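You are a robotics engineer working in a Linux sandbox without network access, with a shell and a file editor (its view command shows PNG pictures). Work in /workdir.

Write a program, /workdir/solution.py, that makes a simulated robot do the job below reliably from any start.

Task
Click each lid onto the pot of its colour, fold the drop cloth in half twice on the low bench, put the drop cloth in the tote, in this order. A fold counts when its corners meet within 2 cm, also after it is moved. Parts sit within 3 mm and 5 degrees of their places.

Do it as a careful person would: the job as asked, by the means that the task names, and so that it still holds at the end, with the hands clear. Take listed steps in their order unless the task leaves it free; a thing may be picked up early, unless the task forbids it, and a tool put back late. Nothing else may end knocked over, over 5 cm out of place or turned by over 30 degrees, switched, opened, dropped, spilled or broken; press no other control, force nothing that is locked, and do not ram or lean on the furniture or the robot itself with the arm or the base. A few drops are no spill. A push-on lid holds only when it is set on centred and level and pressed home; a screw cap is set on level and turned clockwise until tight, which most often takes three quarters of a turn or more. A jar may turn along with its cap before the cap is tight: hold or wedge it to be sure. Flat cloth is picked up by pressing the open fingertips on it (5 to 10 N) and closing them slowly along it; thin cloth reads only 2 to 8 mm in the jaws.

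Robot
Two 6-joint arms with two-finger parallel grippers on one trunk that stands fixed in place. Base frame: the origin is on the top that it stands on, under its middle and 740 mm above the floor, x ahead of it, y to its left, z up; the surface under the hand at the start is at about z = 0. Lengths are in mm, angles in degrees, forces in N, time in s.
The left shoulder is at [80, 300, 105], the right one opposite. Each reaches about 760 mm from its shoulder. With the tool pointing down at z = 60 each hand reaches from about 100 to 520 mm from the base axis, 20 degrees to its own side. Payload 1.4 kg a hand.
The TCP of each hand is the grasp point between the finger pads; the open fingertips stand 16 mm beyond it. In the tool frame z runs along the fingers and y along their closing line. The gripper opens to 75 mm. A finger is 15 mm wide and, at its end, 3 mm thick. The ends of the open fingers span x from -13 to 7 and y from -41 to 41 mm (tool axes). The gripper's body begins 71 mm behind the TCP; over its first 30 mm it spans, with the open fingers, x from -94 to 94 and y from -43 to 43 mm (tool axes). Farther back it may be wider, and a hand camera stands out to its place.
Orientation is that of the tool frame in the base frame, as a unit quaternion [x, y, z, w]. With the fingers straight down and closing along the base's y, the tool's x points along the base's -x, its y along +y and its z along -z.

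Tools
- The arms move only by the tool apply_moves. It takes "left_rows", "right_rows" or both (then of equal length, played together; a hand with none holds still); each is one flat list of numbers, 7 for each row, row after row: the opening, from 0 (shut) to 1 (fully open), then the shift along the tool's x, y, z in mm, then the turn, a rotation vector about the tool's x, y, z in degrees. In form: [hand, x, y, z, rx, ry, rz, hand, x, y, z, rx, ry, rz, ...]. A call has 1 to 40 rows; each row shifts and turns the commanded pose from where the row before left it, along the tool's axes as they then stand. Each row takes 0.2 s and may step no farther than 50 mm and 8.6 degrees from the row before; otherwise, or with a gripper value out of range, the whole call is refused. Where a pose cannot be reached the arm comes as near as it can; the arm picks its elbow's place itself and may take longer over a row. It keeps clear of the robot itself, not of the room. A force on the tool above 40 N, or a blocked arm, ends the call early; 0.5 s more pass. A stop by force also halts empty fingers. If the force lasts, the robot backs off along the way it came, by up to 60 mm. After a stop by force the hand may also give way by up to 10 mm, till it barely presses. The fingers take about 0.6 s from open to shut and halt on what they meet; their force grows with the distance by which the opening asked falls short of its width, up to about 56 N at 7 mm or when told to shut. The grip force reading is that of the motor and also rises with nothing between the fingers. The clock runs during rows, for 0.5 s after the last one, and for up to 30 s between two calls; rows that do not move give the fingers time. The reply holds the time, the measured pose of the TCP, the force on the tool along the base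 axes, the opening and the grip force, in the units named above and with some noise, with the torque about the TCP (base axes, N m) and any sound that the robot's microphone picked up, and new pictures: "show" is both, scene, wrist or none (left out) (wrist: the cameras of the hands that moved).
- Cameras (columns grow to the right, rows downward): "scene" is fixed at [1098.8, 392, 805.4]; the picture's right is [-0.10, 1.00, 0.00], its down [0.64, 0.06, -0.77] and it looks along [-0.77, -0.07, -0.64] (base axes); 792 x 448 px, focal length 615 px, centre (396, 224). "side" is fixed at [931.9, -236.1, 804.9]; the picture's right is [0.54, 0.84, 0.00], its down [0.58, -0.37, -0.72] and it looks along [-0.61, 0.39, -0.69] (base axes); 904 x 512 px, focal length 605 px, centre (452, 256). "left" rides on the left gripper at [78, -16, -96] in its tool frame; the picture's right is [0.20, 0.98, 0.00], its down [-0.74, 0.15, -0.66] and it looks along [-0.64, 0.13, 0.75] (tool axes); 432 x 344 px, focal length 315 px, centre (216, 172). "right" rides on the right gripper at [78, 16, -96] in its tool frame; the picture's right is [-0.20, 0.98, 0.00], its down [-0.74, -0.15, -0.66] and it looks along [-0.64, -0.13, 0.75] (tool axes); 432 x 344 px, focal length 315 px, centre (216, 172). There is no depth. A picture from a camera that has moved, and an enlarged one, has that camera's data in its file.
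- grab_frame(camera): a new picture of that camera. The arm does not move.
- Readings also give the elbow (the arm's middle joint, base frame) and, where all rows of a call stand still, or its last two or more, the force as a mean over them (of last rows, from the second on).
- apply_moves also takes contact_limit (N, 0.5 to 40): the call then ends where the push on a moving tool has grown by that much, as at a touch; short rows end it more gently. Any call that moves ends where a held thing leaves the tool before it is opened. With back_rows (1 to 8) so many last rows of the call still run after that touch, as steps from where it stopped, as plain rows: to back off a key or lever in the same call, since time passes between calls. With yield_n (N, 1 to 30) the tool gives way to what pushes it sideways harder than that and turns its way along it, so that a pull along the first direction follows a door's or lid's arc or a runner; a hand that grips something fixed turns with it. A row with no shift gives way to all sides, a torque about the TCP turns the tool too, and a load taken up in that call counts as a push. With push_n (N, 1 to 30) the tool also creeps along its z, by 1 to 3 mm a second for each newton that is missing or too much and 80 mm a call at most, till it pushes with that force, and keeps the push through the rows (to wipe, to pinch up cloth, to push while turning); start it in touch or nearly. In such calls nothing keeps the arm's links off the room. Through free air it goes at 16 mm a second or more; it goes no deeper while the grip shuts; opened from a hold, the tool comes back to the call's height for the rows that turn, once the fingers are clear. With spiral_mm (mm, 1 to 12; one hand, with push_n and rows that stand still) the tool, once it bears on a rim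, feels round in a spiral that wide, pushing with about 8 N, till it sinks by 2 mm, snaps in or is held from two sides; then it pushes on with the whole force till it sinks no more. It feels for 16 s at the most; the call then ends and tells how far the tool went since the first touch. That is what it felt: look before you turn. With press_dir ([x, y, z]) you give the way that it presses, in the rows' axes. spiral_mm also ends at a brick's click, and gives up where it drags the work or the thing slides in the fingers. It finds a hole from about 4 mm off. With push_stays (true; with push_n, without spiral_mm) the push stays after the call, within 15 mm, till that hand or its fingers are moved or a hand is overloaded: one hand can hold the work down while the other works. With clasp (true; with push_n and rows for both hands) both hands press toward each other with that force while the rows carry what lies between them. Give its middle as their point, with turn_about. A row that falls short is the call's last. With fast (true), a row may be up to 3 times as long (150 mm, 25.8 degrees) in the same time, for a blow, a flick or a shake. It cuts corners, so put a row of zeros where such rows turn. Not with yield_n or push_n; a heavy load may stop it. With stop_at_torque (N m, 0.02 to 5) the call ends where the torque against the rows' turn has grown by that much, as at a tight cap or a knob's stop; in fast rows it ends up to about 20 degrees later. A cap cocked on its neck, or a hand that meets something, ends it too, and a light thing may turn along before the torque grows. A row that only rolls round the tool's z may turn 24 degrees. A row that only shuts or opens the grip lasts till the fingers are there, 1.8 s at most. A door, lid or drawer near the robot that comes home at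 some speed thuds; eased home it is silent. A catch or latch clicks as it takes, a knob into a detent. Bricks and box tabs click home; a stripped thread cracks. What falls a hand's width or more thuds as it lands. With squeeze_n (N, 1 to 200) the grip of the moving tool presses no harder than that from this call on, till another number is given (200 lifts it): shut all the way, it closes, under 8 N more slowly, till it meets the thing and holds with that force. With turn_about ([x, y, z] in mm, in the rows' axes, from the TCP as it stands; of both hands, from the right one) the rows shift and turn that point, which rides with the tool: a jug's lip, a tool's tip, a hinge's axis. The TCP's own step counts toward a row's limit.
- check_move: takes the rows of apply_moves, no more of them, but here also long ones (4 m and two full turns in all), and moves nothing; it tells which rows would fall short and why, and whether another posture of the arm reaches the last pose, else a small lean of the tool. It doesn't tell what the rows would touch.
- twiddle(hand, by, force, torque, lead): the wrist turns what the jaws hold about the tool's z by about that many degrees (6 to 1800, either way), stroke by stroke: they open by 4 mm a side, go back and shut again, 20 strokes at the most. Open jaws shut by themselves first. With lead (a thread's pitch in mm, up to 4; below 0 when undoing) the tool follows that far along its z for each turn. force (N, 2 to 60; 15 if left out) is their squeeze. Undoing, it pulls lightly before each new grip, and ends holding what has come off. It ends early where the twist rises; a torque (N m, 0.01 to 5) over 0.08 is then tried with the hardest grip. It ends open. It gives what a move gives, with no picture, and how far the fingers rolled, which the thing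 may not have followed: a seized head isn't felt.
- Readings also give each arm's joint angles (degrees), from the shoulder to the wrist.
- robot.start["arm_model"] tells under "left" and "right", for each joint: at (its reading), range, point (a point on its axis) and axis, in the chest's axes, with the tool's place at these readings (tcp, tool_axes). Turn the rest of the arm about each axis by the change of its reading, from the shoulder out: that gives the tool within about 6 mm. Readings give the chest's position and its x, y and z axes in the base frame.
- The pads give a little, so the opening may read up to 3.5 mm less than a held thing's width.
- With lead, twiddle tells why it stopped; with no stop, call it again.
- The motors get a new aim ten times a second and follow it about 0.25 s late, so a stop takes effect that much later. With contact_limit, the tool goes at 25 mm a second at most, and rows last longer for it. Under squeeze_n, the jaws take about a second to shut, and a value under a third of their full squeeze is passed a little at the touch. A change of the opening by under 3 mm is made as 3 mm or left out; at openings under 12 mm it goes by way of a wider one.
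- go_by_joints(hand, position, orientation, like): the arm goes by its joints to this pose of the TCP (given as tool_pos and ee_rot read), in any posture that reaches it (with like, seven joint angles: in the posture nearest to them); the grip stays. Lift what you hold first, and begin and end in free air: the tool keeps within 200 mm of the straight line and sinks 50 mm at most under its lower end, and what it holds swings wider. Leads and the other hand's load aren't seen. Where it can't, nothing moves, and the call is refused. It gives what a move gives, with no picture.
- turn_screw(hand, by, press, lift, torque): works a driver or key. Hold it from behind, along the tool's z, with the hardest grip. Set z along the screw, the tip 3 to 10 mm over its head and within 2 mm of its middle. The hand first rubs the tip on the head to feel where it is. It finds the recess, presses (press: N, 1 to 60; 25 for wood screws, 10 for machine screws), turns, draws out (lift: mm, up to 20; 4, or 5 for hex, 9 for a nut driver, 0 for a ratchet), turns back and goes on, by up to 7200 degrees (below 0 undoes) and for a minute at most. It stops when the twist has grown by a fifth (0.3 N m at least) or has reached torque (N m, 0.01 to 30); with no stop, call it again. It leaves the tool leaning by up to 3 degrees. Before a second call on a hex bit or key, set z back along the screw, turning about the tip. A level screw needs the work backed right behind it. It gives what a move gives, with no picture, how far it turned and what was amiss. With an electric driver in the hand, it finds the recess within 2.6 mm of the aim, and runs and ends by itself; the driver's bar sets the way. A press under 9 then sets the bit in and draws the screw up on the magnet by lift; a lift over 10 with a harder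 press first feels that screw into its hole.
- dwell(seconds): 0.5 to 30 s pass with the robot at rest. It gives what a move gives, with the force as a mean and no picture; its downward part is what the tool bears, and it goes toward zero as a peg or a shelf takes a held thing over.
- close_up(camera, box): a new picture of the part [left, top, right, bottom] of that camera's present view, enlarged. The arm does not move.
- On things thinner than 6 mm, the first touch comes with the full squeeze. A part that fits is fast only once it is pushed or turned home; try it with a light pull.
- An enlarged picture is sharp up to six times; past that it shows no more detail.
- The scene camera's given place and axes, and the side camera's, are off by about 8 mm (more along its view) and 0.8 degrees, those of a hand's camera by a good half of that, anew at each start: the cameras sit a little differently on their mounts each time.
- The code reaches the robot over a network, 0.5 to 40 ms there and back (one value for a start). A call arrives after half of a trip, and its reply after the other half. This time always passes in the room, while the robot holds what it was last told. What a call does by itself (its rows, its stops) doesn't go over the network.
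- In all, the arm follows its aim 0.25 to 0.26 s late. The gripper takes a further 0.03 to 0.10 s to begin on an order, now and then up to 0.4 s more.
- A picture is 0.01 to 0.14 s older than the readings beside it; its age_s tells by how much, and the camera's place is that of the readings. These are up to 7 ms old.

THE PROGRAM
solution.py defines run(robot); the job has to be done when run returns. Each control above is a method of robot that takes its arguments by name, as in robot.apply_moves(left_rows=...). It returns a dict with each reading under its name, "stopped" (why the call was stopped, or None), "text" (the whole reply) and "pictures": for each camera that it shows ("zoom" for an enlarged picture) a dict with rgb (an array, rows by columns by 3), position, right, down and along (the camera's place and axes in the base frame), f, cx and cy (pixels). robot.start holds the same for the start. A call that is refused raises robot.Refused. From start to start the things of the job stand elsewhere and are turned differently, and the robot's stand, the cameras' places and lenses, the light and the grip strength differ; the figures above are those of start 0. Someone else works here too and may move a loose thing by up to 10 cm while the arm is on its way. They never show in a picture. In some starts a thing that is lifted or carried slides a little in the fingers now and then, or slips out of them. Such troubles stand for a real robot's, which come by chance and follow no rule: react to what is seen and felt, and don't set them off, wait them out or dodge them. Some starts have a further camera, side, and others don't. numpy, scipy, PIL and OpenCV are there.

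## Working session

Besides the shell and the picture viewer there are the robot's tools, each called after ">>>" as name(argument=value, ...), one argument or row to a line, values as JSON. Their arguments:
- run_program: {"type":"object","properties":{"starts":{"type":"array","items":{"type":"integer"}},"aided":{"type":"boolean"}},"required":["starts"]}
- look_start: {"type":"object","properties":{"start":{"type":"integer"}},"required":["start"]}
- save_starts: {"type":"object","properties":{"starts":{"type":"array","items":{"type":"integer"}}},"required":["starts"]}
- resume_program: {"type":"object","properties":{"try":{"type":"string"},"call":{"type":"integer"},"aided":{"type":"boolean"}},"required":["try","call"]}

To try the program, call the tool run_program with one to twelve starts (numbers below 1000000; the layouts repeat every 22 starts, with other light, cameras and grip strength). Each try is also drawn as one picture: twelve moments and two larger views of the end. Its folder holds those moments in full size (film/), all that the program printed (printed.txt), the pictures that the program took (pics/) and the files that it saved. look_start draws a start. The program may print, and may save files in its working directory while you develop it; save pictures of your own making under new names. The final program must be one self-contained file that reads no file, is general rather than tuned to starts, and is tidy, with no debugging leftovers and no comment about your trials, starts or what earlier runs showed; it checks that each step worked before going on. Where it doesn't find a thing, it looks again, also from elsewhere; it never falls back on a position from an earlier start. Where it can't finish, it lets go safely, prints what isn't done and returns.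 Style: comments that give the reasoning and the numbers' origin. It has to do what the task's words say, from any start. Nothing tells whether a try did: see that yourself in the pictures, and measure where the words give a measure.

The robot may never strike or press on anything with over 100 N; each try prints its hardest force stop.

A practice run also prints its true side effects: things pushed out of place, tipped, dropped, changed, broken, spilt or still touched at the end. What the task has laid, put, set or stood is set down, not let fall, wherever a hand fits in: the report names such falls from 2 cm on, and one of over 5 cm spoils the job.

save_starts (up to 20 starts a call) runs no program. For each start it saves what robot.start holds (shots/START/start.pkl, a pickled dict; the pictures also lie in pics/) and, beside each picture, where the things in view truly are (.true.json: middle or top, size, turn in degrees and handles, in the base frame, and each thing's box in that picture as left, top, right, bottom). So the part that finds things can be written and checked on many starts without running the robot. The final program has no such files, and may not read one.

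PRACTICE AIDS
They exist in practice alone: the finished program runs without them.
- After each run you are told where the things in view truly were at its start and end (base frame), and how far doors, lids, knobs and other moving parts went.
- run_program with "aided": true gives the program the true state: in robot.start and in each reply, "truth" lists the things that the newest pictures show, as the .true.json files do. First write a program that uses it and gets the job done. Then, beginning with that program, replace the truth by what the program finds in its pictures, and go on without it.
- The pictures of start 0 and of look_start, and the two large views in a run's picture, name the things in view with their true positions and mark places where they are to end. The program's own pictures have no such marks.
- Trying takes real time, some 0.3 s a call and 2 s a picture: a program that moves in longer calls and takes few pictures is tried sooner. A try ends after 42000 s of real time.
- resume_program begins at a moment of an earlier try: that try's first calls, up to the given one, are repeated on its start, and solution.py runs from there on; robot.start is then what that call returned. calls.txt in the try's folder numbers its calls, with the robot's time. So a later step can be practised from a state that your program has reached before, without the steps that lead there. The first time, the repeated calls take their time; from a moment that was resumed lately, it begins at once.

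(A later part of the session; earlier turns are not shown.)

View /workdir/view/a.png

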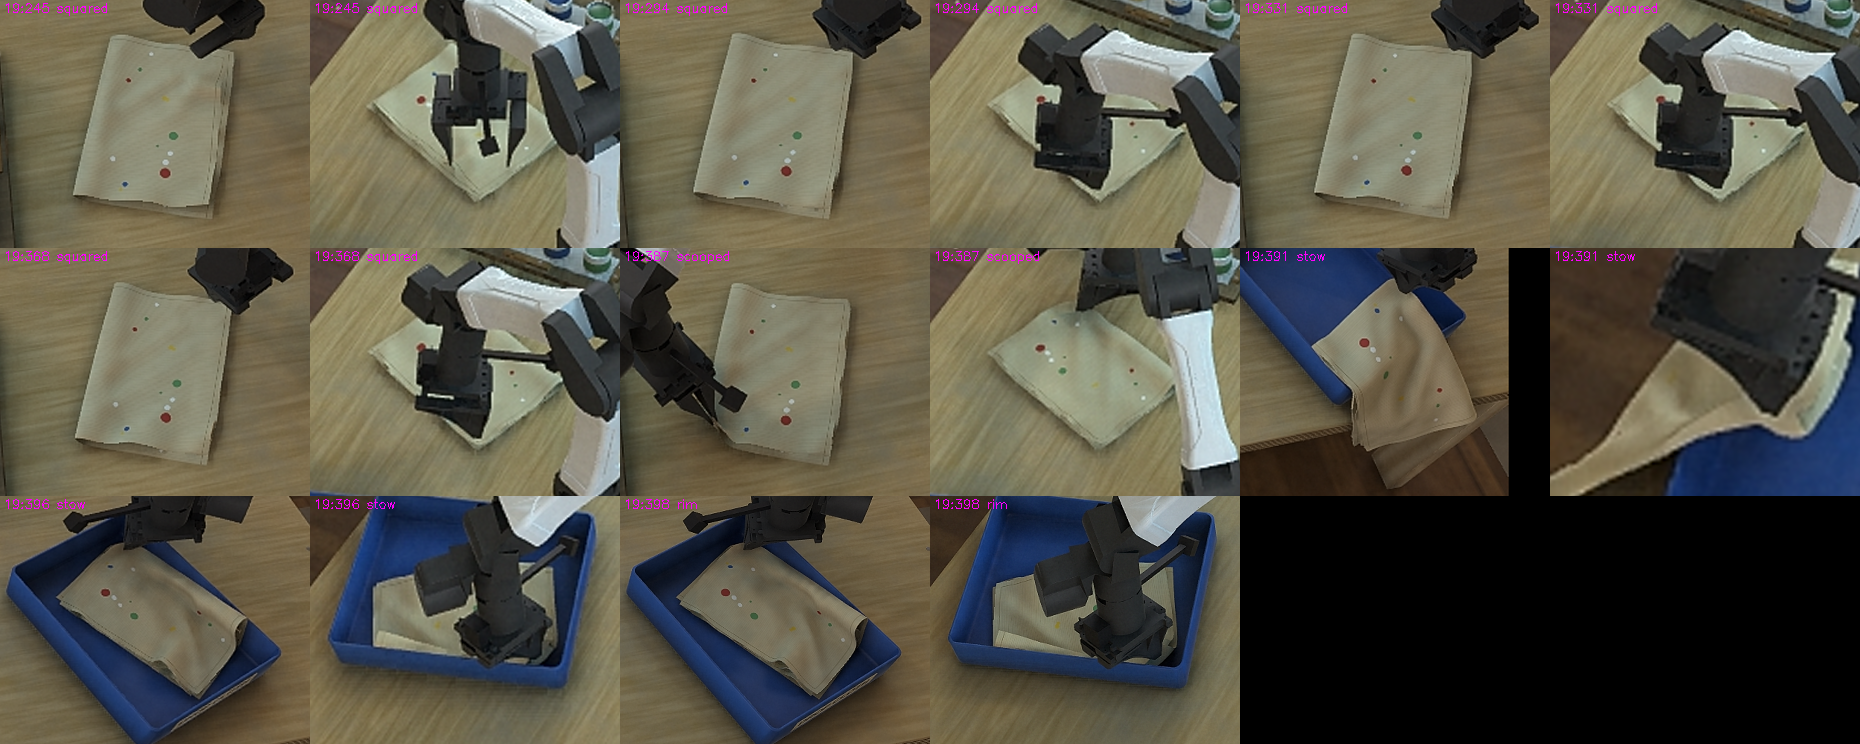

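```bash
cd /workdir/dev; cat > st.py <<'E'
"""st.py RUN..: stow ways, predicted and true trailing in the tote's frame"""
import sys,re,glob,ast
from pl import *
from lib import *
import lib
for pat in sys.argv[1:]:
  for f in sorted(glob.glob('/workdir/runs/%s*/notes.txt'%pat)):
    run=f.split('/')[-2];L=open(f).read().split('\n')
    for i,l in enumerate(L):
        if ': way ' not in l: continue
        m=state(run,lib.Stower,'twice');T=m.tote_frame(m.near.side)
        stops=np.array(ast.literal_eval(l.split('way ')[1]))
        cs=[np.array(ast.literal_eval(re.search(r'\[\[.*?\]\]',x)[0])) for x in L[i-3:i+60] if re.search('## (scooped|stow|stowed) t',x)]
        if len(cs)<3: continue
        tail=stops[0]+HITCH*unit(at_height(cs[0].mean(0)-stops[0],0))
        S=np.vstack([stops,[T(*s) for s in WAY_ROUND]]);t=trail(stops[0],tail,S)
        ang=lambda a,b:np.degrees(np.arctan2(*(T.measure(b)-T.measure(a))[::-1]))
        print(run,'way',[T.measure(s).round().astype(int).tolist() for s in stops[::3]],'pred %.0f %.0f true %.0f %.0f'%(ang(t[-4],S[-4]),ang(t[-1],S[-1]),ang(cs[1].mean(0),S[-4]),ang(cs[2].mean(0),S[-1])),'V',T.measure(cs[-1].mean(0)).round(),'z',cs[1][:,2].min(),cs[-1][:,2].max(),'MAX',[int(norm(c[:,None]-c).max()) for c in cs],'front',int(m.from_front(stops).min()))
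E
python3 st.py 089 097 104 108 | cut -c1-250; python3 two.py 85 2>&1 | sed 's/yaw.*lev/lev/; s/ z .*\] o/ o/' | cut -c1-120 | awk '$8!="0.00"' | head -50
```

```text
104_start27 way [[-234, -43], [-99, -95]] pred 6 55 true 2 52 V [-39. -46.] z 1 18 MAX [203, 180, 200, 202] front 238
104_start40 way [[-547, -192], [-460, -309], [-315, -339], [-188, -263], [-99, -143], [30, -84]] pred 23 62 true 36 69 V [  -8. -136.] z 1 20 MAX [40, 37, 44, 44] front -50
108_start19 way [[-516, 155], [-512, 8], [-412, -100], [-265, -112], [-117, -97], [32, -84]] pred -4 51 true 43 70 V [  -5. -132.] z -76 13 MAX [15, 34, 12] front -32
088/19 115 lev 4.27 F  5.4 o 1.90 [[13, 7, 10], [12, -3, 17]] beh ['0'] []
089/19 118 lev 3.41 F  8.0 o 2.20 [[13, 6, 8], [13, 7, 9]] beh ['2'] []
089/19 348 lev 1.55 F  7.7 o 2.20 [[55, 41, 10], [17, -3, 12]] beh [] []
091/19 148 lev 3.15 F  8.6 o 2.20 [[21, 5, 9], [22, 7, 11]] beh ['1'] []
092/19 12 lev 3.37 F  7.8 o 2.20 [[22, 5, 8], [22, 5, 12]] beh ['3'] ['46']
093/19 12 lev 3.28 F  9.5 o 1.90 [[21, 5, 9], [21, 4, 15]] beh ['1'] ['29']
094/19 12 lev 3.41 F  11.2 o 2.20 [[22, 6, 9], [23, 3, 14]] beh ['2'] ['22']
095/19 107 lev 3.75 F  8.8 o 2.20 [[23, 1, 7], [23, 2, 18]] beh ['3'] ['29']
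096/19 125 lev 3.67 F  9.5 o 1.50 [[24, 2, 12], [26, 13, 17]] beh ['0'] ['170']
097/19 113 lev 3.66 F  7.9 o 2.20 [[26, 0, 6], [25, 6, 15]] beh ['9'] ['19']
103/14 715 lev -3.82 F  8.3 o 1.90 [[34, -2, 9], [36, -20, 24]] beh [] ['34']
103/14 734 lev -4.28 F  11.7 o 2.10 [[41, -8, 2], [39, -21, 31]] beh ['2'] ['34']
103/21 658 lev 3.39 F  6.1 o 1.90 [[6, -1, 0], [32, 14, 6]] beh [] []
103/21 679 lev 4.35 F  3.4 o 1.70 [[10, -4, 0], [30, 13, 2]] beh [] []
103/21 697 lev 4.33 F  9.5 o 1.90 [[13, -6, 7], [32, 11, 2]] beh [] []
103/21 715 lev 4.41 F  7.6 o 2.10 [[35, -4, 10], [35, 5, 4]] beh ['2'] []
103/21 811 lev -2.63 F  9.6 o 2.30 [[20, -2, 7], [20, 17, 12]] beh [] []
103/21 871 lev -1.81 F  9.0 o 1.70 [[16, 0, 8], [35, -13, 1]] beh [] []
103/3 517 lev 3.55 F  9.9 o 1.80 [[31, 12, 20], [4, 2, 0]] beh [] []
103/3 537 lev 4.23 F  6.8 o 2.10 [[30, 10, 20], [7, 1, 1]] beh ['2067'] []
103/3 558 lev 4.25 F  10.7 o 2.10 [[31, 2, 22], [4, 0, 0]] beh ['2466'] []
103/3 580 lev 4.34 F  10.3 o 1.80 [[29, 11, 24], [5, 6, 0]] beh [] []
103/3 600 lev 4.51 F  10.3 o 3.80 [[29, 19, 24], [28, 8, 0]] beh ['11'] []
103/3 638 lev -2.43 F  4.4 o 1.80 [[15, 1, 20], [15, -1, 9]] beh [] []
103/3 664 lev 0.79 F  11.5 o 5.20 [[1, -29, 12], [16, 20, 8]] beh [] []
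103/3 723 lev 0.47 F  11.5 o 4.20 [[34, -46, 7], [17, -34, 16]] beh [] []
103/3 788 lev -1.29 F  11.1 o 4.20 [[42, -8, 12], [14, -32, 23]] beh [] []
103/6 892 lev -3.89 F  9.2 o 1.80 [[13, -13, 0], [29, -20, 22]] beh [] ['20']
103/6 912 lev -4.40 F  9.0 o 2.50 [[27, -5, 0], [26, -25, 31]] beh ['10'] ['20']
104/0 714 lev 4.83 F  14.4 o 1.50 [[27, -5, 6], [20, -20, 0]] beh ['648'] []
104/0 743 lev 10.88 F  11.9 o 2.40 [[35, -12, 16], [36, -7, 1]] beh ['28'] []
104/17 785 lev 5.88 F  10.5 o 1.90 [[30, 11, 2], [4, -5, 0]] beh ['2846'] []
104/17 811 lev 10.86 F  12.9 o 1.90 [[30, 13, 2], [12, -2, 3]] beh ['2577'] []
104/17 857 lev 2.39 F  4.8 o 1.90 [[16, 5, 2], [-9, -7, 0]] beh [] []
104/20 677 lev -6.18 F  14.6 o 1.50 [[7, 11, 0], [28, -9, 10]] beh ['1542'] []
104/20 703 lev -11.26 F  15.7 o 1.50 [[20, 9, 0], [35, -7, 11]] beh ['2947'] []
104/20 740 lev 2.68 F  8.3 o 2.20 [[19, 16, 0], [18, 12, 19]] beh [] []
104/20 1030 lev -6.39 F  12.9 o 1.90 [[29, 0, 15], [10, 3, 6]] beh ['558'] ['28']
104/20 1058 lev -11.22 F  14.1 o 1.90 [[34, -1, 9], [33, 4, 10]] beh ['0'] ['28']
104/24 576 lev -7.81 F  12.8 o 1.90 [[30, -9, 1], [6, 6, 0]] beh ['2160'] []
104/24 603 lev -6.25 F  11.5 o 1.90 [[36, -6, 2], [8, 3, 0]] beh ['2259'] []
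104/24 629 lev -10.83 F  14.0 o 1.90 [[40, 3, 2], [19, 19, 0]] beh ['2544'] []
104/24 659 lev 2.42 F  10.5 o 1.90 [[21, -2, 13], [22, 6, 8]] beh [] []
104/24 755 lev 1.29 F  8.1 o 2.50 [[25, -3, 13], [24, 5, 3]] beh [] []
104/24 839 lev 1.37 F  8.5 o 1.90 [[18, -13, 0], [25, -3, 14]] beh [] []
104/27 567 lev -8.28 F  17.5 o 1.80 [[35, -14, 12], [24, -2, 0]] beh ['1582'] ['207']
104/27 597 lev -6.28 F  16.4 o 2.60 [[41, -11, 0], [39, -3, 1]] beh ['0'] ['207']
104/27 877 lev -1.34 F  11.6 o 1.60 [[20, 51, 13], [26, 2, 1]] beh [] []
104/29 490 lev 7.88 F  9.4 o 1.60 [[26, 3, 1], [26, -1, 7]] beh ['1004'] ['221']
104/29 517 lev 6.02 F  11.0 o 1.60 [[30, 0, 7], [32, -11, 3]] beh ['9'] ['221']
```

```bash
cd /workdir; sed -n '/^class Hands/,/def plan_touch/p' src/f_hands.py | cut -c1-150; grep -n -B2 -A12 "missed the cloth\|TROUBLE" runs/104_start27/notes.txt | sed -n '1,0p'; sh dev/f.sh 104_start27 740 760 170 | head -24
```

```text
class Hands(LidFitter):
    stowed = False  # whether the cloth lies in the tote

    # -- planning -------------------------------------------------------------

    def from_front(self, points):
        """How far these places lie from the bench's front edge, 230 mm beyond the board's middle."""
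        return self.board_pose[0][0] + 230 - points[..., 0]

    def from_tote(self, points):
        return box_distance(points, self.tote.place, heading(self.tote.axes[:, 0]), np.r_[Tote.HALF, 999])

    def room(self, points, overhang=0.0):
        """How far these places lie from all that stands on the bench, and from its front edge."""
        if self.stowed:
            return -self.from_tote(points) - Tote.WALL
        # What stands on the board keeps 15 mm from its edge.
        above, points = points[..., 2] > 25, at_height(points, 0)
        gaps = [self.from_board(points) + 15 * above,
                self.from_tote(points), self.from_front(points) + overhang, points[..., 0] + 60,
                norm(points) - 60]
        gaps += [box_distance(points, at_height(arm.base, 0), 0, [45, 105, 999])
                 for arm in self.arms]
        gaps += [norm(points - at_height(lid.place, 0)) - Lid.RADIUS for lid in self.lids.values()]
        return np.min(gaps, 0)

    def room_for_fingers(self, places, tools, opening):
        return np.minimum(*(self.room(places + side * (opening / 2 + 4) * tools[..., 1])
                            for side in (-1, 1)))

    @staticmethod
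    def bulge(arm, tools, way, opening):
        """How far the hand stands out beyond its fingertips in this direction."""
        spheres = arm.hand_bulk(opening)
        return ((unit(way)[..., None, :] @ tools)[..., 0, :] @ (spheres[:, :3] - TIP).T
                + spheres[:, 3]).max(-1)

    def strain_aloft(self, arm, tips):
        """The cost of holding the fingertips at these places (N, 3) in the air."""
        leans = np.arange(0, 121, 12)
        tools = tool_axes(heading(tips - arm.base)[:, None] + 0 * leans, leans * DEG)
        q = arm.for_tip(tips[:, None], tools)
        cost = shortfall(arm.room_in_joints(q) / DEG, 20, 8) / 2 + leans / 60
        q = q[np.arange(len(q)), cost.argmin(1)]
        return (cost.min(1) + shortfall(self.clearance(arm, q, 0), 45, 15) / 10
                + shortfall(norm((tips - arm.base)[:, :2]), 270, 205) / 20
                + np.where(tips[:, 2] < 95, shortfall(self.from_tote(tips), 60, 25) / 8, 0))

    def strain_at_bench(self, arm, places, yaws, spread=30, both_ways=False, opening=50,
                        fence=None, alone=False):
        """For each place the cost and the tool axes of the easiest way to touch it, facing
        within so many degrees of its yaw (or, both ways, of the opposite one). A fence is the
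        way from there to where the other hand will be."""
        places, yaws = np.atleast_2d(places), np.atleast_1d(yaws)
        single = len(places) == 1
        off, back, lean = grid(np.arange(-spread, spread + 1, 5 if single else 15),
                               np.arange(1 + both_ways), np.arange(-20, 46, 5 if single else 10))
        tools = tool_axes(yaws[:, None] + (off + 180 * back) * DEG, lean * DEG + 0 * yaws[:, None])
        q = np.array([arm.for_tip(places[:, None] + up * UP, tools) for up in (0, 45)])
        cost = shortfall(arm.room_in_joints(q).min(0) / DEG, 14, 4)
        cost += np.abs(lean - 8) / 8 + np.abs(off) / 5 + 4 * back
        cost += shortfall(self.room_for_fingers(places[:, None], tools, opening), 25, 10) / 3
        if fence is not None:
            fence = np.atleast_2d(fence)[:, None]
            cost += shortfall(norm(fence) / 2 - self.bulge(arm, tools, fence, opening), 32, 20) / 2
        rows, best = np.arange(len(places))[:, None], np.argsort(cost)[:, :150 if single else 5]
        q, cost = q[:, rows, best], cost[rows, best]
        cost += shortfall(self.clearance(arm, q[0], opening, touch=30), 25, 4) / 3
        if single and not alone:
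            cost += shortfall(self.gap_between(arm, q).min(0), 35, 8) / 3
        return cost.min(1), tools[rows[:, 0], best[rows[:, 0], cost.argmin(1)]]

    def plan_touch(self, arm, place, yaw, **options):
453-755: shut [501.8 264.3   5.6] 0.00 40.80
741: tote 0.9909208 [504.8 253.2 -0.2]
747: pinch left ([503.8 264.2] in -6 hems [0. 0.]) yaw -6.47 lean 10.00
753: pressed [-2.5 0.6 -9.5] [-1.4,0.7,0.5] level -0.06
755: shut [501.8 264.3 5.6] 0.00 40.80
757: TROUBLE the fingers missed the cloth 
759: ## trouble t=1183 [[423,168,5],[545,330,18],[445,167,13],[409,186,5]] []
```

```bash
cd /workdir; cp -r src bak/src_108; wc -l src/*; cat src/h_spread.py | cut -c1-200
```

```text
   336 src/a_core.py
   311 src/b_motion.py
   383 src/c_sight.py
   401 src/d_survey.py
   329 src/e_lids.py
   228 src/f_hands.py
   247 src/g_chart.py
   595 src/h_spread.py
   550 src/i_fold.py
   164 src/j_stow.py
    39 src/z_run.py
  3583 total


# ----------------------------------------------------------------------------
# Spreading the crumpled cloth: getting the two corners of a short edge in hand
# ----------------------------------------------------------------------------

LENGTH, WIDTH = 500.0, 350.0  # the cloth's sides
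LAYER = 2.7  # what a layer of it adds to a loose stack
LONG, SHORT = LENGTH - 20, WIDTH - 20  # what is left of them between two pinches
DIAGONAL = np.hypot(LONG, SHORT)
# A hanging corner tucks itself under unless it is dragged from its first touch: the hands go
# 1.6 times as far ahead as they sink. These are the ends of their way: ahead of where the corner
# comes to lie, and up from where it just touches the bench.
FLAP_WAY = ((-100, 32), (125, -108))
GENTLY = (3, 6)  # easing out over a whole swing of the cloth leaves it hanging still
ALOFT = 540.0  # held this high, a long edge hangs clear of the pots
# How a hand may face where only the hold matters.
ANY_SCOOP, ANY_NIP = {"spread": 45, "both_ways": True}, {"spread": 25, "both_ways": True}


@dataclass
class Pinch:
    """A way to pinch a corner. The middle of the open fingertips comes down at inset along its
    bisector; let go, the corner comes to lie at held from them. Before the jaws shut, the outer
    fingertip alone may sweep inward. The fingertips' true tilt and place are a little off, so
    each try adds to tilt and inset."""

    inset: float
    opening: float
    held: float
    layers: int = 1
    yaw: float = 0.0
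    tilt: float = 0.0
    shift: object = 0.0
    sweep: float = 0.0
    force: float = 7.0
    tries: tuple = ((0, 0), (2, 4), (-1, -2), (2, 8))

    def place(self, corner):
        return corner.place + self.inset * along(corner.inward) + self.shift

    def tilted(self, tool, corner):
        return from_rotvec(np.cross(along(corner.inward), UP) * self.tilt) @ tool

    def variants(self):
        for tilt, deeper in self.tries:
            yield replace(self, tilt=self.tilt + tilt * DEG, inset=self.inset + deeper,
                          held=self.held + deeper / 2)


def scoop(inset, layers=1, yaw=0.0):
    """The fingertips stand on the bench to both sides of the corner. That gets all that lies
    there, but can crush a single corner for good."""
    return Pinch(inset, 2 * inset + 17, inset, layers, yaw)


def nip(layers, side, shift=0.0):
    """One fingertip stands on the cloth, 32 mm in and higher by its thickness; the other pushes
    the corner up to it. Such a corner drops flat again. On two layers the outer one has to bear
    on the bench to get both, and the inner one to stand still, or it would shift the top layer."""
    tilt, sweep = (2, 0) if layers == 1 else (4, 28)
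    return Pinch(11.5, 41, 16 + 3 * layers, layers, side * 90 * DEG, tilt * DEG, shift, sweep)


def skim(side, top):
    """A nip of the top layer alone, whose corner lies this way from the stack's apex. The outer
    fingertip floats, 2 mm lower at each try, so that the first thing it meets is that corner."""
    return Pinch(8, 41, 21, 1, side * 90 * DEG, -5 * DEG, top + 2 * UP, 30, 4,
                 ((0, 0), (3, 0), (6, 0), (8, 0)))


class Hold:
    """How a hand has pinched a corner, relative to the corner's bisector. A pinch cannot turn
    over, so only one of the corner's edges can run to the other hand without a twist. The hold
    is fit if that one is known to be the short edge."""

    def __init__(self, arm, corner, pinch, time):
        self.neat, self.fit, self.time = corner.flat, False, time
        self.inset = np.array([pinch.held, (arm.tip - pinch.place(corner)) @ along(corner.inward + np.pi / 2), 0])
        self.yaw = wrap(yaw_of(arm.pose[1]) - corner.inward)
        self.setbacks = 0


class Frames:
    """Places on the bench with a way ahead; across runs from the far arm's side to the near
    arm's. Indexing picks some of them."""

    def __init__(self, origin, yaw, side):
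        self.origin, self.yaw, self.side = origin, yaw, side

    def __getitem__(self, index):
        return Frames(self.origin[index], self.yaw[index], self.side)

    def __call__(self, ahead, across=0.0, up=0.0):
        ahead, across, up = (np.asarray(length)[..., None] for length in (ahead, across, up))
        return (self.origin + ahead * along(self.yaw)
                + across * self.side * along(self.yaw + np.pi / 2) + up * UP)

    def measure(self, place):
        """How far ahead and across a place lies."""
        return ((place - self.origin) @ turn(2, self.yaw))[:2] * [1, self.side]


def cheapest(frames, rough, finer, finest):
    """The frame with the least sum of three costs. Each thins out the field for the next,
    dearer one; the last takes it a thousand at a time."""
    total = rough(frames)
    frames, total = frames[np.isfinite(total)], total[np.isfinite(total)]
    total = total + finer(frames)
    order, least, best = np.argsort(total), np.inf, None
    for first in range(0, len(order), 1000):
        part = order[first:first + 1000]
        if total[part[0]] + 4 >= least:
            break
        costs = total[part] + finest(frames[part])
        if costs.min() < least:
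            least, best = costs.min(), frames[part[costs.argmin()]]
    if not best:
        raise Trouble("the arms find no room for the cloth")
    note('frame', best.origin, best.yaw / DEG, 'cost', least)
    return best


def outermost(places, way):
    """The tip of a patch of cloth in this direction, taken as a corner."""
    tip = places[(places @ way).argmax()]
    near = places[norm(places - tip) < 35]
    return Corner(tip, heading(unit(near.mean(0) - tip) - 0.4 * way))


class Spreader(Hands):
    # The cloth is worked on between board and tote. The arm next to that place is called the
    # near one; the far one only just gets there.
    @cached_property
    def middle(self):
        return at_height((self.board + self.tote.place) / 2, 0)

    @cached_property
    def near(self):
        return min(self.arms, key=lambda arm: norm(arm.base - self.middle))

    @property
    def far(self):
        return self.other(self.near)

    @property
    def stower(self):
        return min(self.arms, key=lambda arm: norm(arm.base - self.tote.place))

    def look_for_tote(self):
        """Looks where the tote was seen, or else over the whole bench."""
        for anew in (not self.tote, True):
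            around = densest(self.fixed_shots(), ("blue",), 90) if anew else self.tote.place
            self.among([Layer(100)], lambda: self.park(square_round(around, 150, 100, 30)))
            if self.find_tote(around):
                return
        raise Trouble("the tote is not in sight")

    def frames(self, yaws, step=20.0):
        x, y, yaw = grid(np.arange(130, 620, step), self.middle[1] + np.arange(-400, 401, step),
                         yaws * DEG)
        return Frames(np.c_[x, y, 0 * x], yaw, self.near.side)

    def chart(self, shot, centre, half=150, step=1.25, z=1.0):
        keep(self, shot)
        return Chart(shot, at_height(centre, 0), half, self.room, step,
                     z + Tote.FLOOR * self.stowed, self.stowed)

    def drapes(self, height):
        return [Layer(height)] + [Drape(arm.tip) for arm in self.arms if arm.hold]

    # -- taking hold and letting go -------------------------------------------

    def approach(self, arm, corner, pinch, **options):
        """Brings the open fingers over a corner. Gives their attitude and the close view."""
        place = pinch.place(corner)
        tool = self.plan_touch(arm, place, corner.inward + pinch.yaw, opening=pinch.opening, **options)
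        self.set_jaws({arm: pinch.opening}, 2)
        hover = place + 42 * tool[:, 2] / tool[2, 2]  # back along the fingers, the corner stays in view
        self.among(self.drapes(35), lambda: self.travel(arm, arm.for_tip(hover, tool)))
        return tool, self.chart(self.hand_shot(arm), corner.place, 80, 0.75, 1 if pinch.layers == 1 else 4)

    def close_on(self, arm, corner, pinch, tool):
        note('pinch', arm.name, corner, 'yaw', yaw_of(tool) / DEG, 'lean', np.arccos(-tool[2, 2]) / DEG)
        place, tool = pinch.place(corner), pinch.tilted(tool, corner)
        # Empty jaws read 0, a single layer about 1.5 mm.
        if (self.room_for_fingers(place, tool, arm.opening) > 8 and self.press_on(arm, place, tool, pinch.force)
                and self.shut_on_cloth(arm, pinch.force, pinch.sweep * along(corner.inward)) >= 0.6 * pinch.layers):
            arm.hold = Hold(arm, corner, pinch, self.reply["clock"])
            see(self, 'shut', arm, corner)
        else:
            self.let_go([arm])
        return arm.hold is not None

    def take_end(self, arm, end):
        """Pinches an end of the cloth, whatever its shape; after a miss, farther in."""
        if end.flat and self.try_corner(arm, end):
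            return
        for deeper in (0, 25):
            tool, chart = self.approach(arm, end, scoop(20), **ANY_SCOOP)
            seen = self.find_end(chart, end.place, end.inward, 30)
            if seen and (seen.flat or not end.flat):
                end = seen
            if deeper:
                end = Corner(end.place + deeper * along(end.inward), end.inward)
            if self.close_on(arm, end, scoop(20), tool):
                return
        raise Trouble("the fingers missed the cloth")

    def try_corner(self, arm, corner):
        """Nips a corner if it looks right from close by too. Gives it, or None."""
        pinch = nip(1, self.near.side * (1 if arm is self.near else -1))
        for _ in range(2):
            try:
                tool, chart = self.approach(arm, corner, pinch, **ANY_NIP)
            except Trouble as trouble:
                note('no approach', corner, trouble)
                return None
            corners = chart.corners(corner.place, 30, corner.inward, 32 * DEG)
            note('close', corners)
            close = next((c for c in corners if c.flat or c.square and corner.flat), None)
            close = close or corner.flat and chart.stack(corner, 25)
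            if not close:
                return None
            corner = close
            if self.close_on(arm, corner, pinch, tool):
                arm.hold.neat = True
                return corner
        return None

    def take_corner(self, arm, places, wanted=None):
        """Looks at these places in turn, and pinches the first flat corner that is wanted, or
        else another."""
        def candidates():
            others = []
            for place in places:
                self.set_jaws({arm: JAW})
                shot = self.look_at(arm, place, heading(place - arm.base), self.drapes(70), 300)
                corners = self.chart(shot, place, 180).corners(place, 160, 0, np.pi) if shot else []
                note('corners', arm.name, place, corners)
                for corner in corners:
                    if corner.likely and (not wanted or wanted(corner)):
                        yield corner
                    elif corner.likely:
                        others.append(corner)
            yield from sorted(others, key=lambda corner: not corner.flat)

        tried = []
        for corner in candidates():
            if all(norm(corner.place - old.place) > 25 or corner.flat > old.flat for old in tried):
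                tried.append(corner)
                taken = self.try_corner(arm, corner)
                if taken:
                    return taken
        return None

    def let_go(self, arms, height=110):
        self.set_jaws({arm: 45 for arm in arms})
        for arm in arms:
            arm.hold, arm.dropped = None, arm.tip
        self.carry({arm: [arm.tip + 15 * UP, at_height(arm.tip, max(arm.tip[2] + 20, height))]
                    for arm in arms}, speed=120)

    def put_down(self, arm):
        """Lowers what this hand holds onto free bench, and lets go."""
        other = self.other(arm)
        if not other.hold:
            self.among(self.drapes(100), lambda: self.park(at_height(arm.tip, 0)[None], [other]))
        places = self.frames(np.zeros(1)).origin
        cost = (norm(places - at_height(arm.tip, 0)) / 40
                + shortfall(self.room(places), 60 + arm.tip[2] / 4, 20) / 8)
        for up in (50, min(arm.tip[2], 450)):
            cost += self.strain_aloft(arm, places + up * UP)
        if other.hold:
            cost += shortfall(norm((places - other.tip)[:, :2]), 280, 0) / 10
        for _ in range(3):
            place = places[cost.argmin()]
            cost += 20 * (norm(places - place) < 80)
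            if arm.opening < 0.4 or arm.tip[2] < 70 and self.room(arm.tip) > 0:
                break
            with suppress(Trouble):
                high = max(arm.tip[2], 110)
                self.carry({arm: [at_height(arm.tip, high), at_height(place, high), place + 50 * UP]})
        with suppress(Trouble):
            self.let_go([arm])

    def by_age(self):
        """The arms, first the one with no hold or the older one."""
        return sorted(self.arms, key=lambda arm: arm.hold.time if arm.hold else -1)

    def regroup(self, last):
        """After a setback the newer hold is kept for the next attempt, but not for many."""
        for arm in self.arms:
            if arm.opening < 0.4:
                arm.hold = None
        for arm in (arm for arm in self.by_age() if arm.hold):
            arm.hold.setbacks += 1
            if last or self.other(arm).hold or arm.hold.setbacks > 1 + arm.hold.neat:
                self.put_down(arm)

    # -- the cloth as it lies ---------------------------------------------------

    def find_cloth(self):
        """The places on the bench that the cloth covers."""
        field = square_round(self.middle, 300, 60, 0)
        self.among([Layer(100)], lambda: self.park(field[self.room(field) > 0]))
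        shots = self.fixed_shots(box_corners(self.middle + 30 * UP, [300, 400, 30]))
        places = cloth_places([self.chart(shot, self.middle, 440, 3) for shot in shots])
        centre = places.mean(0) if len(places) > 200 else self.middle
        radial = heading(centre - self.near.base)
        self.set_jaws({self.near: JAW})
        shots += [self.look_at(self.near, centre, radial + off * DEG, [Layer(100)], 460)
                  for off in (-60, 60)]
        return cloth_places([self.chart(shot, centre, 340, 2.5) for shot in shots if shot])

    def ends_for(self, arm, places):
        """The ends of this patch of cloth that the hand can take, the best first, with their
        costs. A thin end that sticks out is likely a single layer close to a corner."""
        centre, options = places.mean(0), []
        for way in RING[::2]:
            end = outermost(places, way)
            place = end.place + 20 * along(end.inward)
< truncated lines 336-338 >
...m.base) + shortfall(self.room(place), 40, 15)
                    + shortfall(norm(end.place - arm.dropped), 130, 0) / 3
                    + self.strain_at_bench(arm, place, end.inward, opening=60, **ANY_SCOOP)[0][0] / 4)
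            options.append((cost, end))
        ends = []
        for cost, end in sorted(options, key=lambda option: option[0]):
            if cost < np.inf and all(norm(end.place - other.place) > 110 for _, other in ends):
                ends.append((cost, end))
        return ends

    def take_any_end(self):
        """A hand takes a flat corner, or else some end; the near hand if it can."""
        places = self.find_cloth()
        if len(places) < 400:
            return self.take_out()
        for arm in sorted(self.arms, key=lambda arm: norm(arm.base - places.mean(0)) - 60 * (arm is self.near)):
            ends = [end for _, end in self.ends_for(arm, places)]
            if ends:
                self.among([Layer(100)], lambda: self.park(places[::200], [self.other(arm)]))
            if self.take_corner(arm, [end.place for end in ends[:4]]):
                return
            for end in ends[:3]:
                with suppress(Trouble):
                    return self.take_end(arm, self.look_for_end(arm, end, 40) or end)
        self.take_out()

    def take_out(self):
        """Lifts the cloth out of the tote, by the middle of what shows there."""
        arm, middle = self.stower, at_height(self.tote.place, 0)
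        yaw, pinch = heading(middle - arm.base), Pinch(0, 60, 0, shift=(Tote.FLOOR + 3 * LAYER) * UP)
        self.stowed = True
        try:
            self.set_jaws({arm: JAW})
            shot = self.look_at(arm, middle, yaw, self.drapes(70), 380) or self.hand_shot(arm)
            chart = self.chart(shot, middle, 190, 3)
            depth = cv2.distanceTransform((chart.cloth > 0.5).astype(np.uint8), cv2.DIST_L2, 3)
            if depth.max() * chart.step < 15:
                raise Trouble("no end of the cloth is to be had")
            spot = Corner(chart.places.reshape(-1, 3)[depth.argmax()], yaw)
            if not self.close_on(arm, spot, pinch, self.approach(arm, spot, pinch, **ANY_SCOOP)[0]):
                raise Trouble("the fingers missed the cloth")
        finally:
            self.stowed = False
        # Straight up and then a little toward the arm, the cloth does not draw the tote along.
        self.carry({arm: [at_height(arm.tip, 300), at_height(arm.tip - 40 * along(yaw), 500)]})

    def find_end(self, chart, near, inward, reach):
        """The cloth's end that points against this heading: a flat corner, or just its tip."""
        places = cloth_places([chart])
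        places = places[norm(places - near) < reach + 35]
        if len(places) * chart.step ** 2 < 300:
            return None
        tip = outermost(places, -along(inward))
        flat = [c for c in chart.corners(tip.place, 100, inward, 96 * DEG) if c.flat]
        return min(flat, key=lambda corner: norm(corner.place - tip.place), default=tip)

    def look_for_end(self, arm, expected, reach):
        """Follows the cloth's end with the camera, till it is in the middle of the view."""
        self.set_jaws({arm: JAW})
        end, place = None, expected.place
        for _ in range(3):
            shot = self.look_at(arm, place, expected.inward, self.drapes(60), 300)
            end = shot and self.find_end(self.chart(shot, place, 190), place, expected.inward, reach)
            if not end or norm(end.place - place) < 50 or norm(end.place - expected.place) > 150:
                break
            place = end.place
        return end

    # -- the tail: the lowest point of hanging cloth is at or near a corner -----

    def plan_tail(self, holder, taker, length):
        def lying(f):
            return sum(shortfall(self.room(f(ahead)), 80, least) for ahead, least
                       in ((-60, 10), (0, 45), (150, -20))) / 10

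        def holding(f):
            return (self.strain_aloft(holder, f(-70, 0, length + 20))
                    + self.strain_aloft(holder, f(240, 0, length - 190))
                    + np.abs(wrap(f.yaw - heading(f(0) - taker.base))) / (15 * DEG)
                    + shortfall(-norm(f(0) - at_height(taker.base, 0)), -480, -580) / 10)

        def taking(f):
            return sum(self.strain_at_bench(taker, f(ahead), f.yaw)[0] for ahead in (-30, 60)) / 2

        return cheapest(self.frames(np.arange(-90, 91, 15)), lying, holding, taking)

    def take_tail(self, holder):
        """Hangs the cloth from one hand and drags its tail onto the bench for the other. Gives
        about how much cloth is between them."""
        taker = self.other(holder)
        length = DIAGONAL - 40 if holder.hold.neat else 480 if holder.opening < 3.3 else 380
        for _ in range(3):
            frame = self.plan_tail(holder, taker, length)
            self.among(self.drapes(100), lambda: self.park(frame(0)[None], [taker]))
            self.carry({holder: [holder.tip + 50 * UP, frame(-70, 0, min(length + 100, 570))]}, speed=220)
            self.shake(np.cross(UP, unit(at_height(holder.tip - holder.base, 0))))
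            self.carry({holder: [frame(-70, 0, length + 20)]}, rest=8)
            self.carry({holder: [frame(90, 0, length - 75), frame(240, 0, length - 190)]}, speed=130)
            end = self.look_for_end(taker, Corner(frame(0), frame.yaw), 150)
            # A tail that has not touched the bench shows beyond the hand, or not at all.
            ahead = (end.place - frame(0)) @ along(frame.yaw) if end else 170
            length = np.clip(length - min(ahead, 170), 280, DIAGONAL)
            note('tail', frame(0), end, 'ahead', ahead, 'length', length)
            if ahead < 110:
                with suppress(Trouble):
                    self.take_end(taker, end)
                    return length
        raise Trouble("the cloth's tail is not to be had")

    # -- two hands ------------------------------------------------------------

    def stretch(self, least):
        """Takes the hands apart in the air till the cloth holds them back, and shakes it out.
        Gives their distance."""
        far, near = self.far, self.near
        # Between the arms, and ahead enough for both to be at ease.
        frame = Frames(np.array([380, near.side * (250 - least) / 3, ALOFT]), 0.0, near.side)
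        goals = {far: frame(0), near: frame(0, least)}
        self.carry({arm: [arm.tip + 60 * UP * (arm.tip[2] < 400) + 0.12 * (goal - arm.tip), goal]
                    for arm, goal in goals.items()},
                   {arm: tool_axes(heading(goal - arm.base)) for arm, goal in goals.items()},
                   speed=200, rest=1)
        self.shake(along(0.0))
        span = norm(near.tip - far.tip)
        while span < DIAGONAL:
            self.carry({near: [near.tip + frame(0, 24) - frame(0)]}, speed=90, rest=1)
            gain, span = norm(near.tip - far.tip) - span, norm(near.tip - far.tip)
            if gain < 13:
                break
        self.carry({near: [near.tip + frame(0, -50) - frame(0)]})
        self.shake(along(0.0))
        return span

    def shake(self, way):
        """Swings the cloth to and fro near its own pace of about once a second. That throws
        off a flap that hangs over the held edge."""
        beats, aims = np.array([1, 0, -1, 0] * 3 + [0] * 4), {}
        for arm in (arm for arm in self.arms if arm.hold):
            strokes = {0: np.zeros(6)}
            for beat in (1, -1):
                q = arm.q
                for reach in np.arange(1, 6) * 22:
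                    farther = posture(arm, arm.tip + beat * reach * way, arm.pose[1], q)
                    if np.abs(farther - arm.q).max() > 28 * DEG or not self.is_free(arm, farther)[0]:
                        break
                    q = farther
                strokes[beat] = q - arm.q
            aims[arm] = [arm.aim + strokes[beat] for beat in beats]
            note('shake', arm.name, [int(norm(arm.forward(arm.q + strokes[b])[0] - arm.pose[0])) for b in (1, -1)])
        self.send(aims, fast=True)
        if any(arm.opening < 0.4 for arm in aims):
            raise Trouble("the cloth has slipped out")

    def plan_flap(self, taker, holds, inward):
        """The origin is where the corner comes to lie; inward is its bisector in the frame."""
        def lying(f):
            clear = sum(shortfall(self.room(f(*at)), wanted, least) for at, wanted, least in (
                ((-90, 0), 40, 5), ((0, 0), 90, 45), ((80, -70), 40, -10), ((80, 70), 40, -10)))
            # Where it hangs at first, the cloth has to keep off the trunk and the arms' feet.
            line = np.linspace(*(across for across, _ in holds.values()), 3)
            return (clear + sum(shortfall(f(FLAP_WAY[0][0], at)[:, 0], 190, 110)
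                                + shortfall(self.from_front(f(200, at)), 50, -np.inf) / 4 for at in line)) / 8

        def holding(f):
            return sum(self.strain_aloft(arm, f(ahead, across, max(up + rise, 50)))
                       for arm, (across, up) in holds.items() for ahead, rise in FLAP_WAY
                       ) + shortfall(-norm(f(0) - at_height(taker.base, 0)), -460, -580) / 12

        def taking(f):
            return sum(self.strain_at_bench(taker, f(*at), f.yaw + f.side * inward + np.pi / 2, 15, True, 41)[0]
                       for at in ((-30, 0), (45, 40), (45, -40))) / 3

        return cheapest(self.frames(np.arange(-40, 41, 10)), lying, holding, taking)

    def way_to_rest(self, arm, frame, across):
        """Lays the hand's end of the cloth down beyond the flap, if need be on pots or tote."""
        ahead, share, up = grid(np.arange(120, 301, 20), [1, 0.85, 0.7, 0.55], [50, 105, 140])
        places = frame(ahead, share * across, up)
        cost = (self.strain_aloft(arm, places) + up / 30 + 10 * (1 - share)
                + np.abs(ahead - 110 - 0.5 * arm.tip[2]) / 25
                + shortfall(self.from_front(places), 60, -np.inf) / 8
                + np.where(up < 100, shortfall(self.room(places), 60, 30) / 8, 0))
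        place = places[cost.argmin()]
        high = max(place[2], min(arm.tip[2], 105))
        stops = [at_height(place, high), place]
        return [at_height(arm.tip, high), *stops] if arm.tip[2] < high - 20 else stops

    def regrip(self, taker, holds, inward, wanted):
        """Drags a hanging corner onto the bench, where it lies flat; one hand lets go and takes
        it. holds: how far across and up from that corner each hand is. Tells whether the corner
        that it has got is the wanted one."""
        frame = self.plan_flap(taker, holds, inward)
        (back, high), (ahead, low) = FLAP_WAY
        above = np.clip(ALOFT - max(up for _, up in holds.values()), high, high + 50)
        self.carry({arm: [frame(back, across, up + above)] for arm, (across, up) in holds.items()},
                   speed=200, rest=2, ease=GENTLY)
        self.carry({arm: [frame(back + 1, across, up + high), frame(ahead, across, max(up + low, 50))]
                    for arm, (across, up) in holds.items()}, speed=170)
        self.carry({arm: self.way_to_rest(arm, frame, across) for arm, (across, _) in holds.items()
                    if arm is taker or arm.tip[2] > 230})
        see(self, 'flaps')
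        self.let_go([taker])
        way = 1 if taker is self.near else -1
        places = [frame(-25), frame(80, -70 * way), frame(0, 110 * way), frame(-90, -50 * way),
                  frame(60, 210 * way)]
        corner = self.take_corner(taker, places, lambda corner: wanted(corner, frame))
        if not corner:
            raise Trouble("no corner of the cloth lies flat")
        note('landed', frame.measure(corner.place), wanted(corner, frame))
        return wanted(corner, frame)

    def take_flap(self, taker, span):
        """The hands hold about a diagonal. One changes to the corner that a short edge joins to
        the other's. Raising the taker lifts the other corners off the bench, and brings the far
        hand nearer."""
        keeper, way = self.other(taker), 1 if taker is self.near else -1
        angle = np.arccos(np.clip(SHORT / (span + 30), SHORT / DIAGONAL, 0.77))
        tilt, length = (8 if taker is self.near else 20) * DEG, SHORT - 25  # a round ridge
        holds = {keeper: length * np.array([-way * np.cos(angle - tilt), np.sin(angle - tilt)])}
        holds[taker] = holds[keeper] + (span - 25) * np.array([way * np.cos(tilt), np.sin(tilt)])
        self.regrip(taker, holds, way * (angle - tilt - 45 * DEG), lambda corner, _: (
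            norm(corner.place - taker.dropped) > 110 and norm(corner.place - keeper.tip) < SHORT + 25))

    def take_lower_corner(self, taker, span):
        """The hands hold a short edge. A fit one changes to the corner at the end of its long
        edge. Laid down, that one shows its other face, so the new hold is fit as well."""
        way = 1 if taker is self.far else -1
        holds = {taker: (0, LONG - 11), self.other(taker): (way * max(span - 15, 230), LONG - 11)}
        meant = self.regrip(taker, holds, way * 45 * DEG,
                            lambda corner, frame: norm(corner.place - frame(20)) < 130)
        taker.hold.fit = meant

    def leave_hanging(self, arm):
        """Lowers this hand's end of the cloth toward where it will hang from the other, and lets go."""
        keeper = self.other(arm)
        way = arm.tip - keeper.tip
        self.carry({arm: [keeper.tip + 0.7 * way - min(0.7 * norm(way), 250) * UP]})
        self.let_go([arm])

    def take_short_edge(self):
        """From the cloth as it lies or is held to its hanging untwisted by a short edge. The hands
        change corners in turn; their span tells each time what they have got."""
        if not any(arm.hold for arm in self.arms):
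            self.take_any_end()
            see(self, 'end')
        flapped = False
        for _ in range(12):
            older, newer = self.by_age()
            if older.hold:
                least = np.clip(norm(older.tip - newer.tip) - 50, 250, 420)
            else:
                least = np.clip(self.take_tail(newer) - 130, 230, 450)
                older, newer = newer, older
                see(self, 'tail %d' % least)
            span = self.stretch(least)
            short = span < SHORT + 50
            if flapped:
                newer.hold.fit = short
                older.hold.fit &= span > SHORT - 25  # else it has some cloth folded in
            see(self, 'span %d' % span)
            fit = [arm for arm in self.arms if short and arm.hold.fit]
            flapped = span > 400 and not flapped
            if len(fit) == 2:
                return
            if fit:
                self.take_lower_corner(fit[0], span)
            elif flapped:
                self.take_flap(older, span)
            else:
                self.leave_hanging(older)
        raise Trouble("the cloth does not open out")
```

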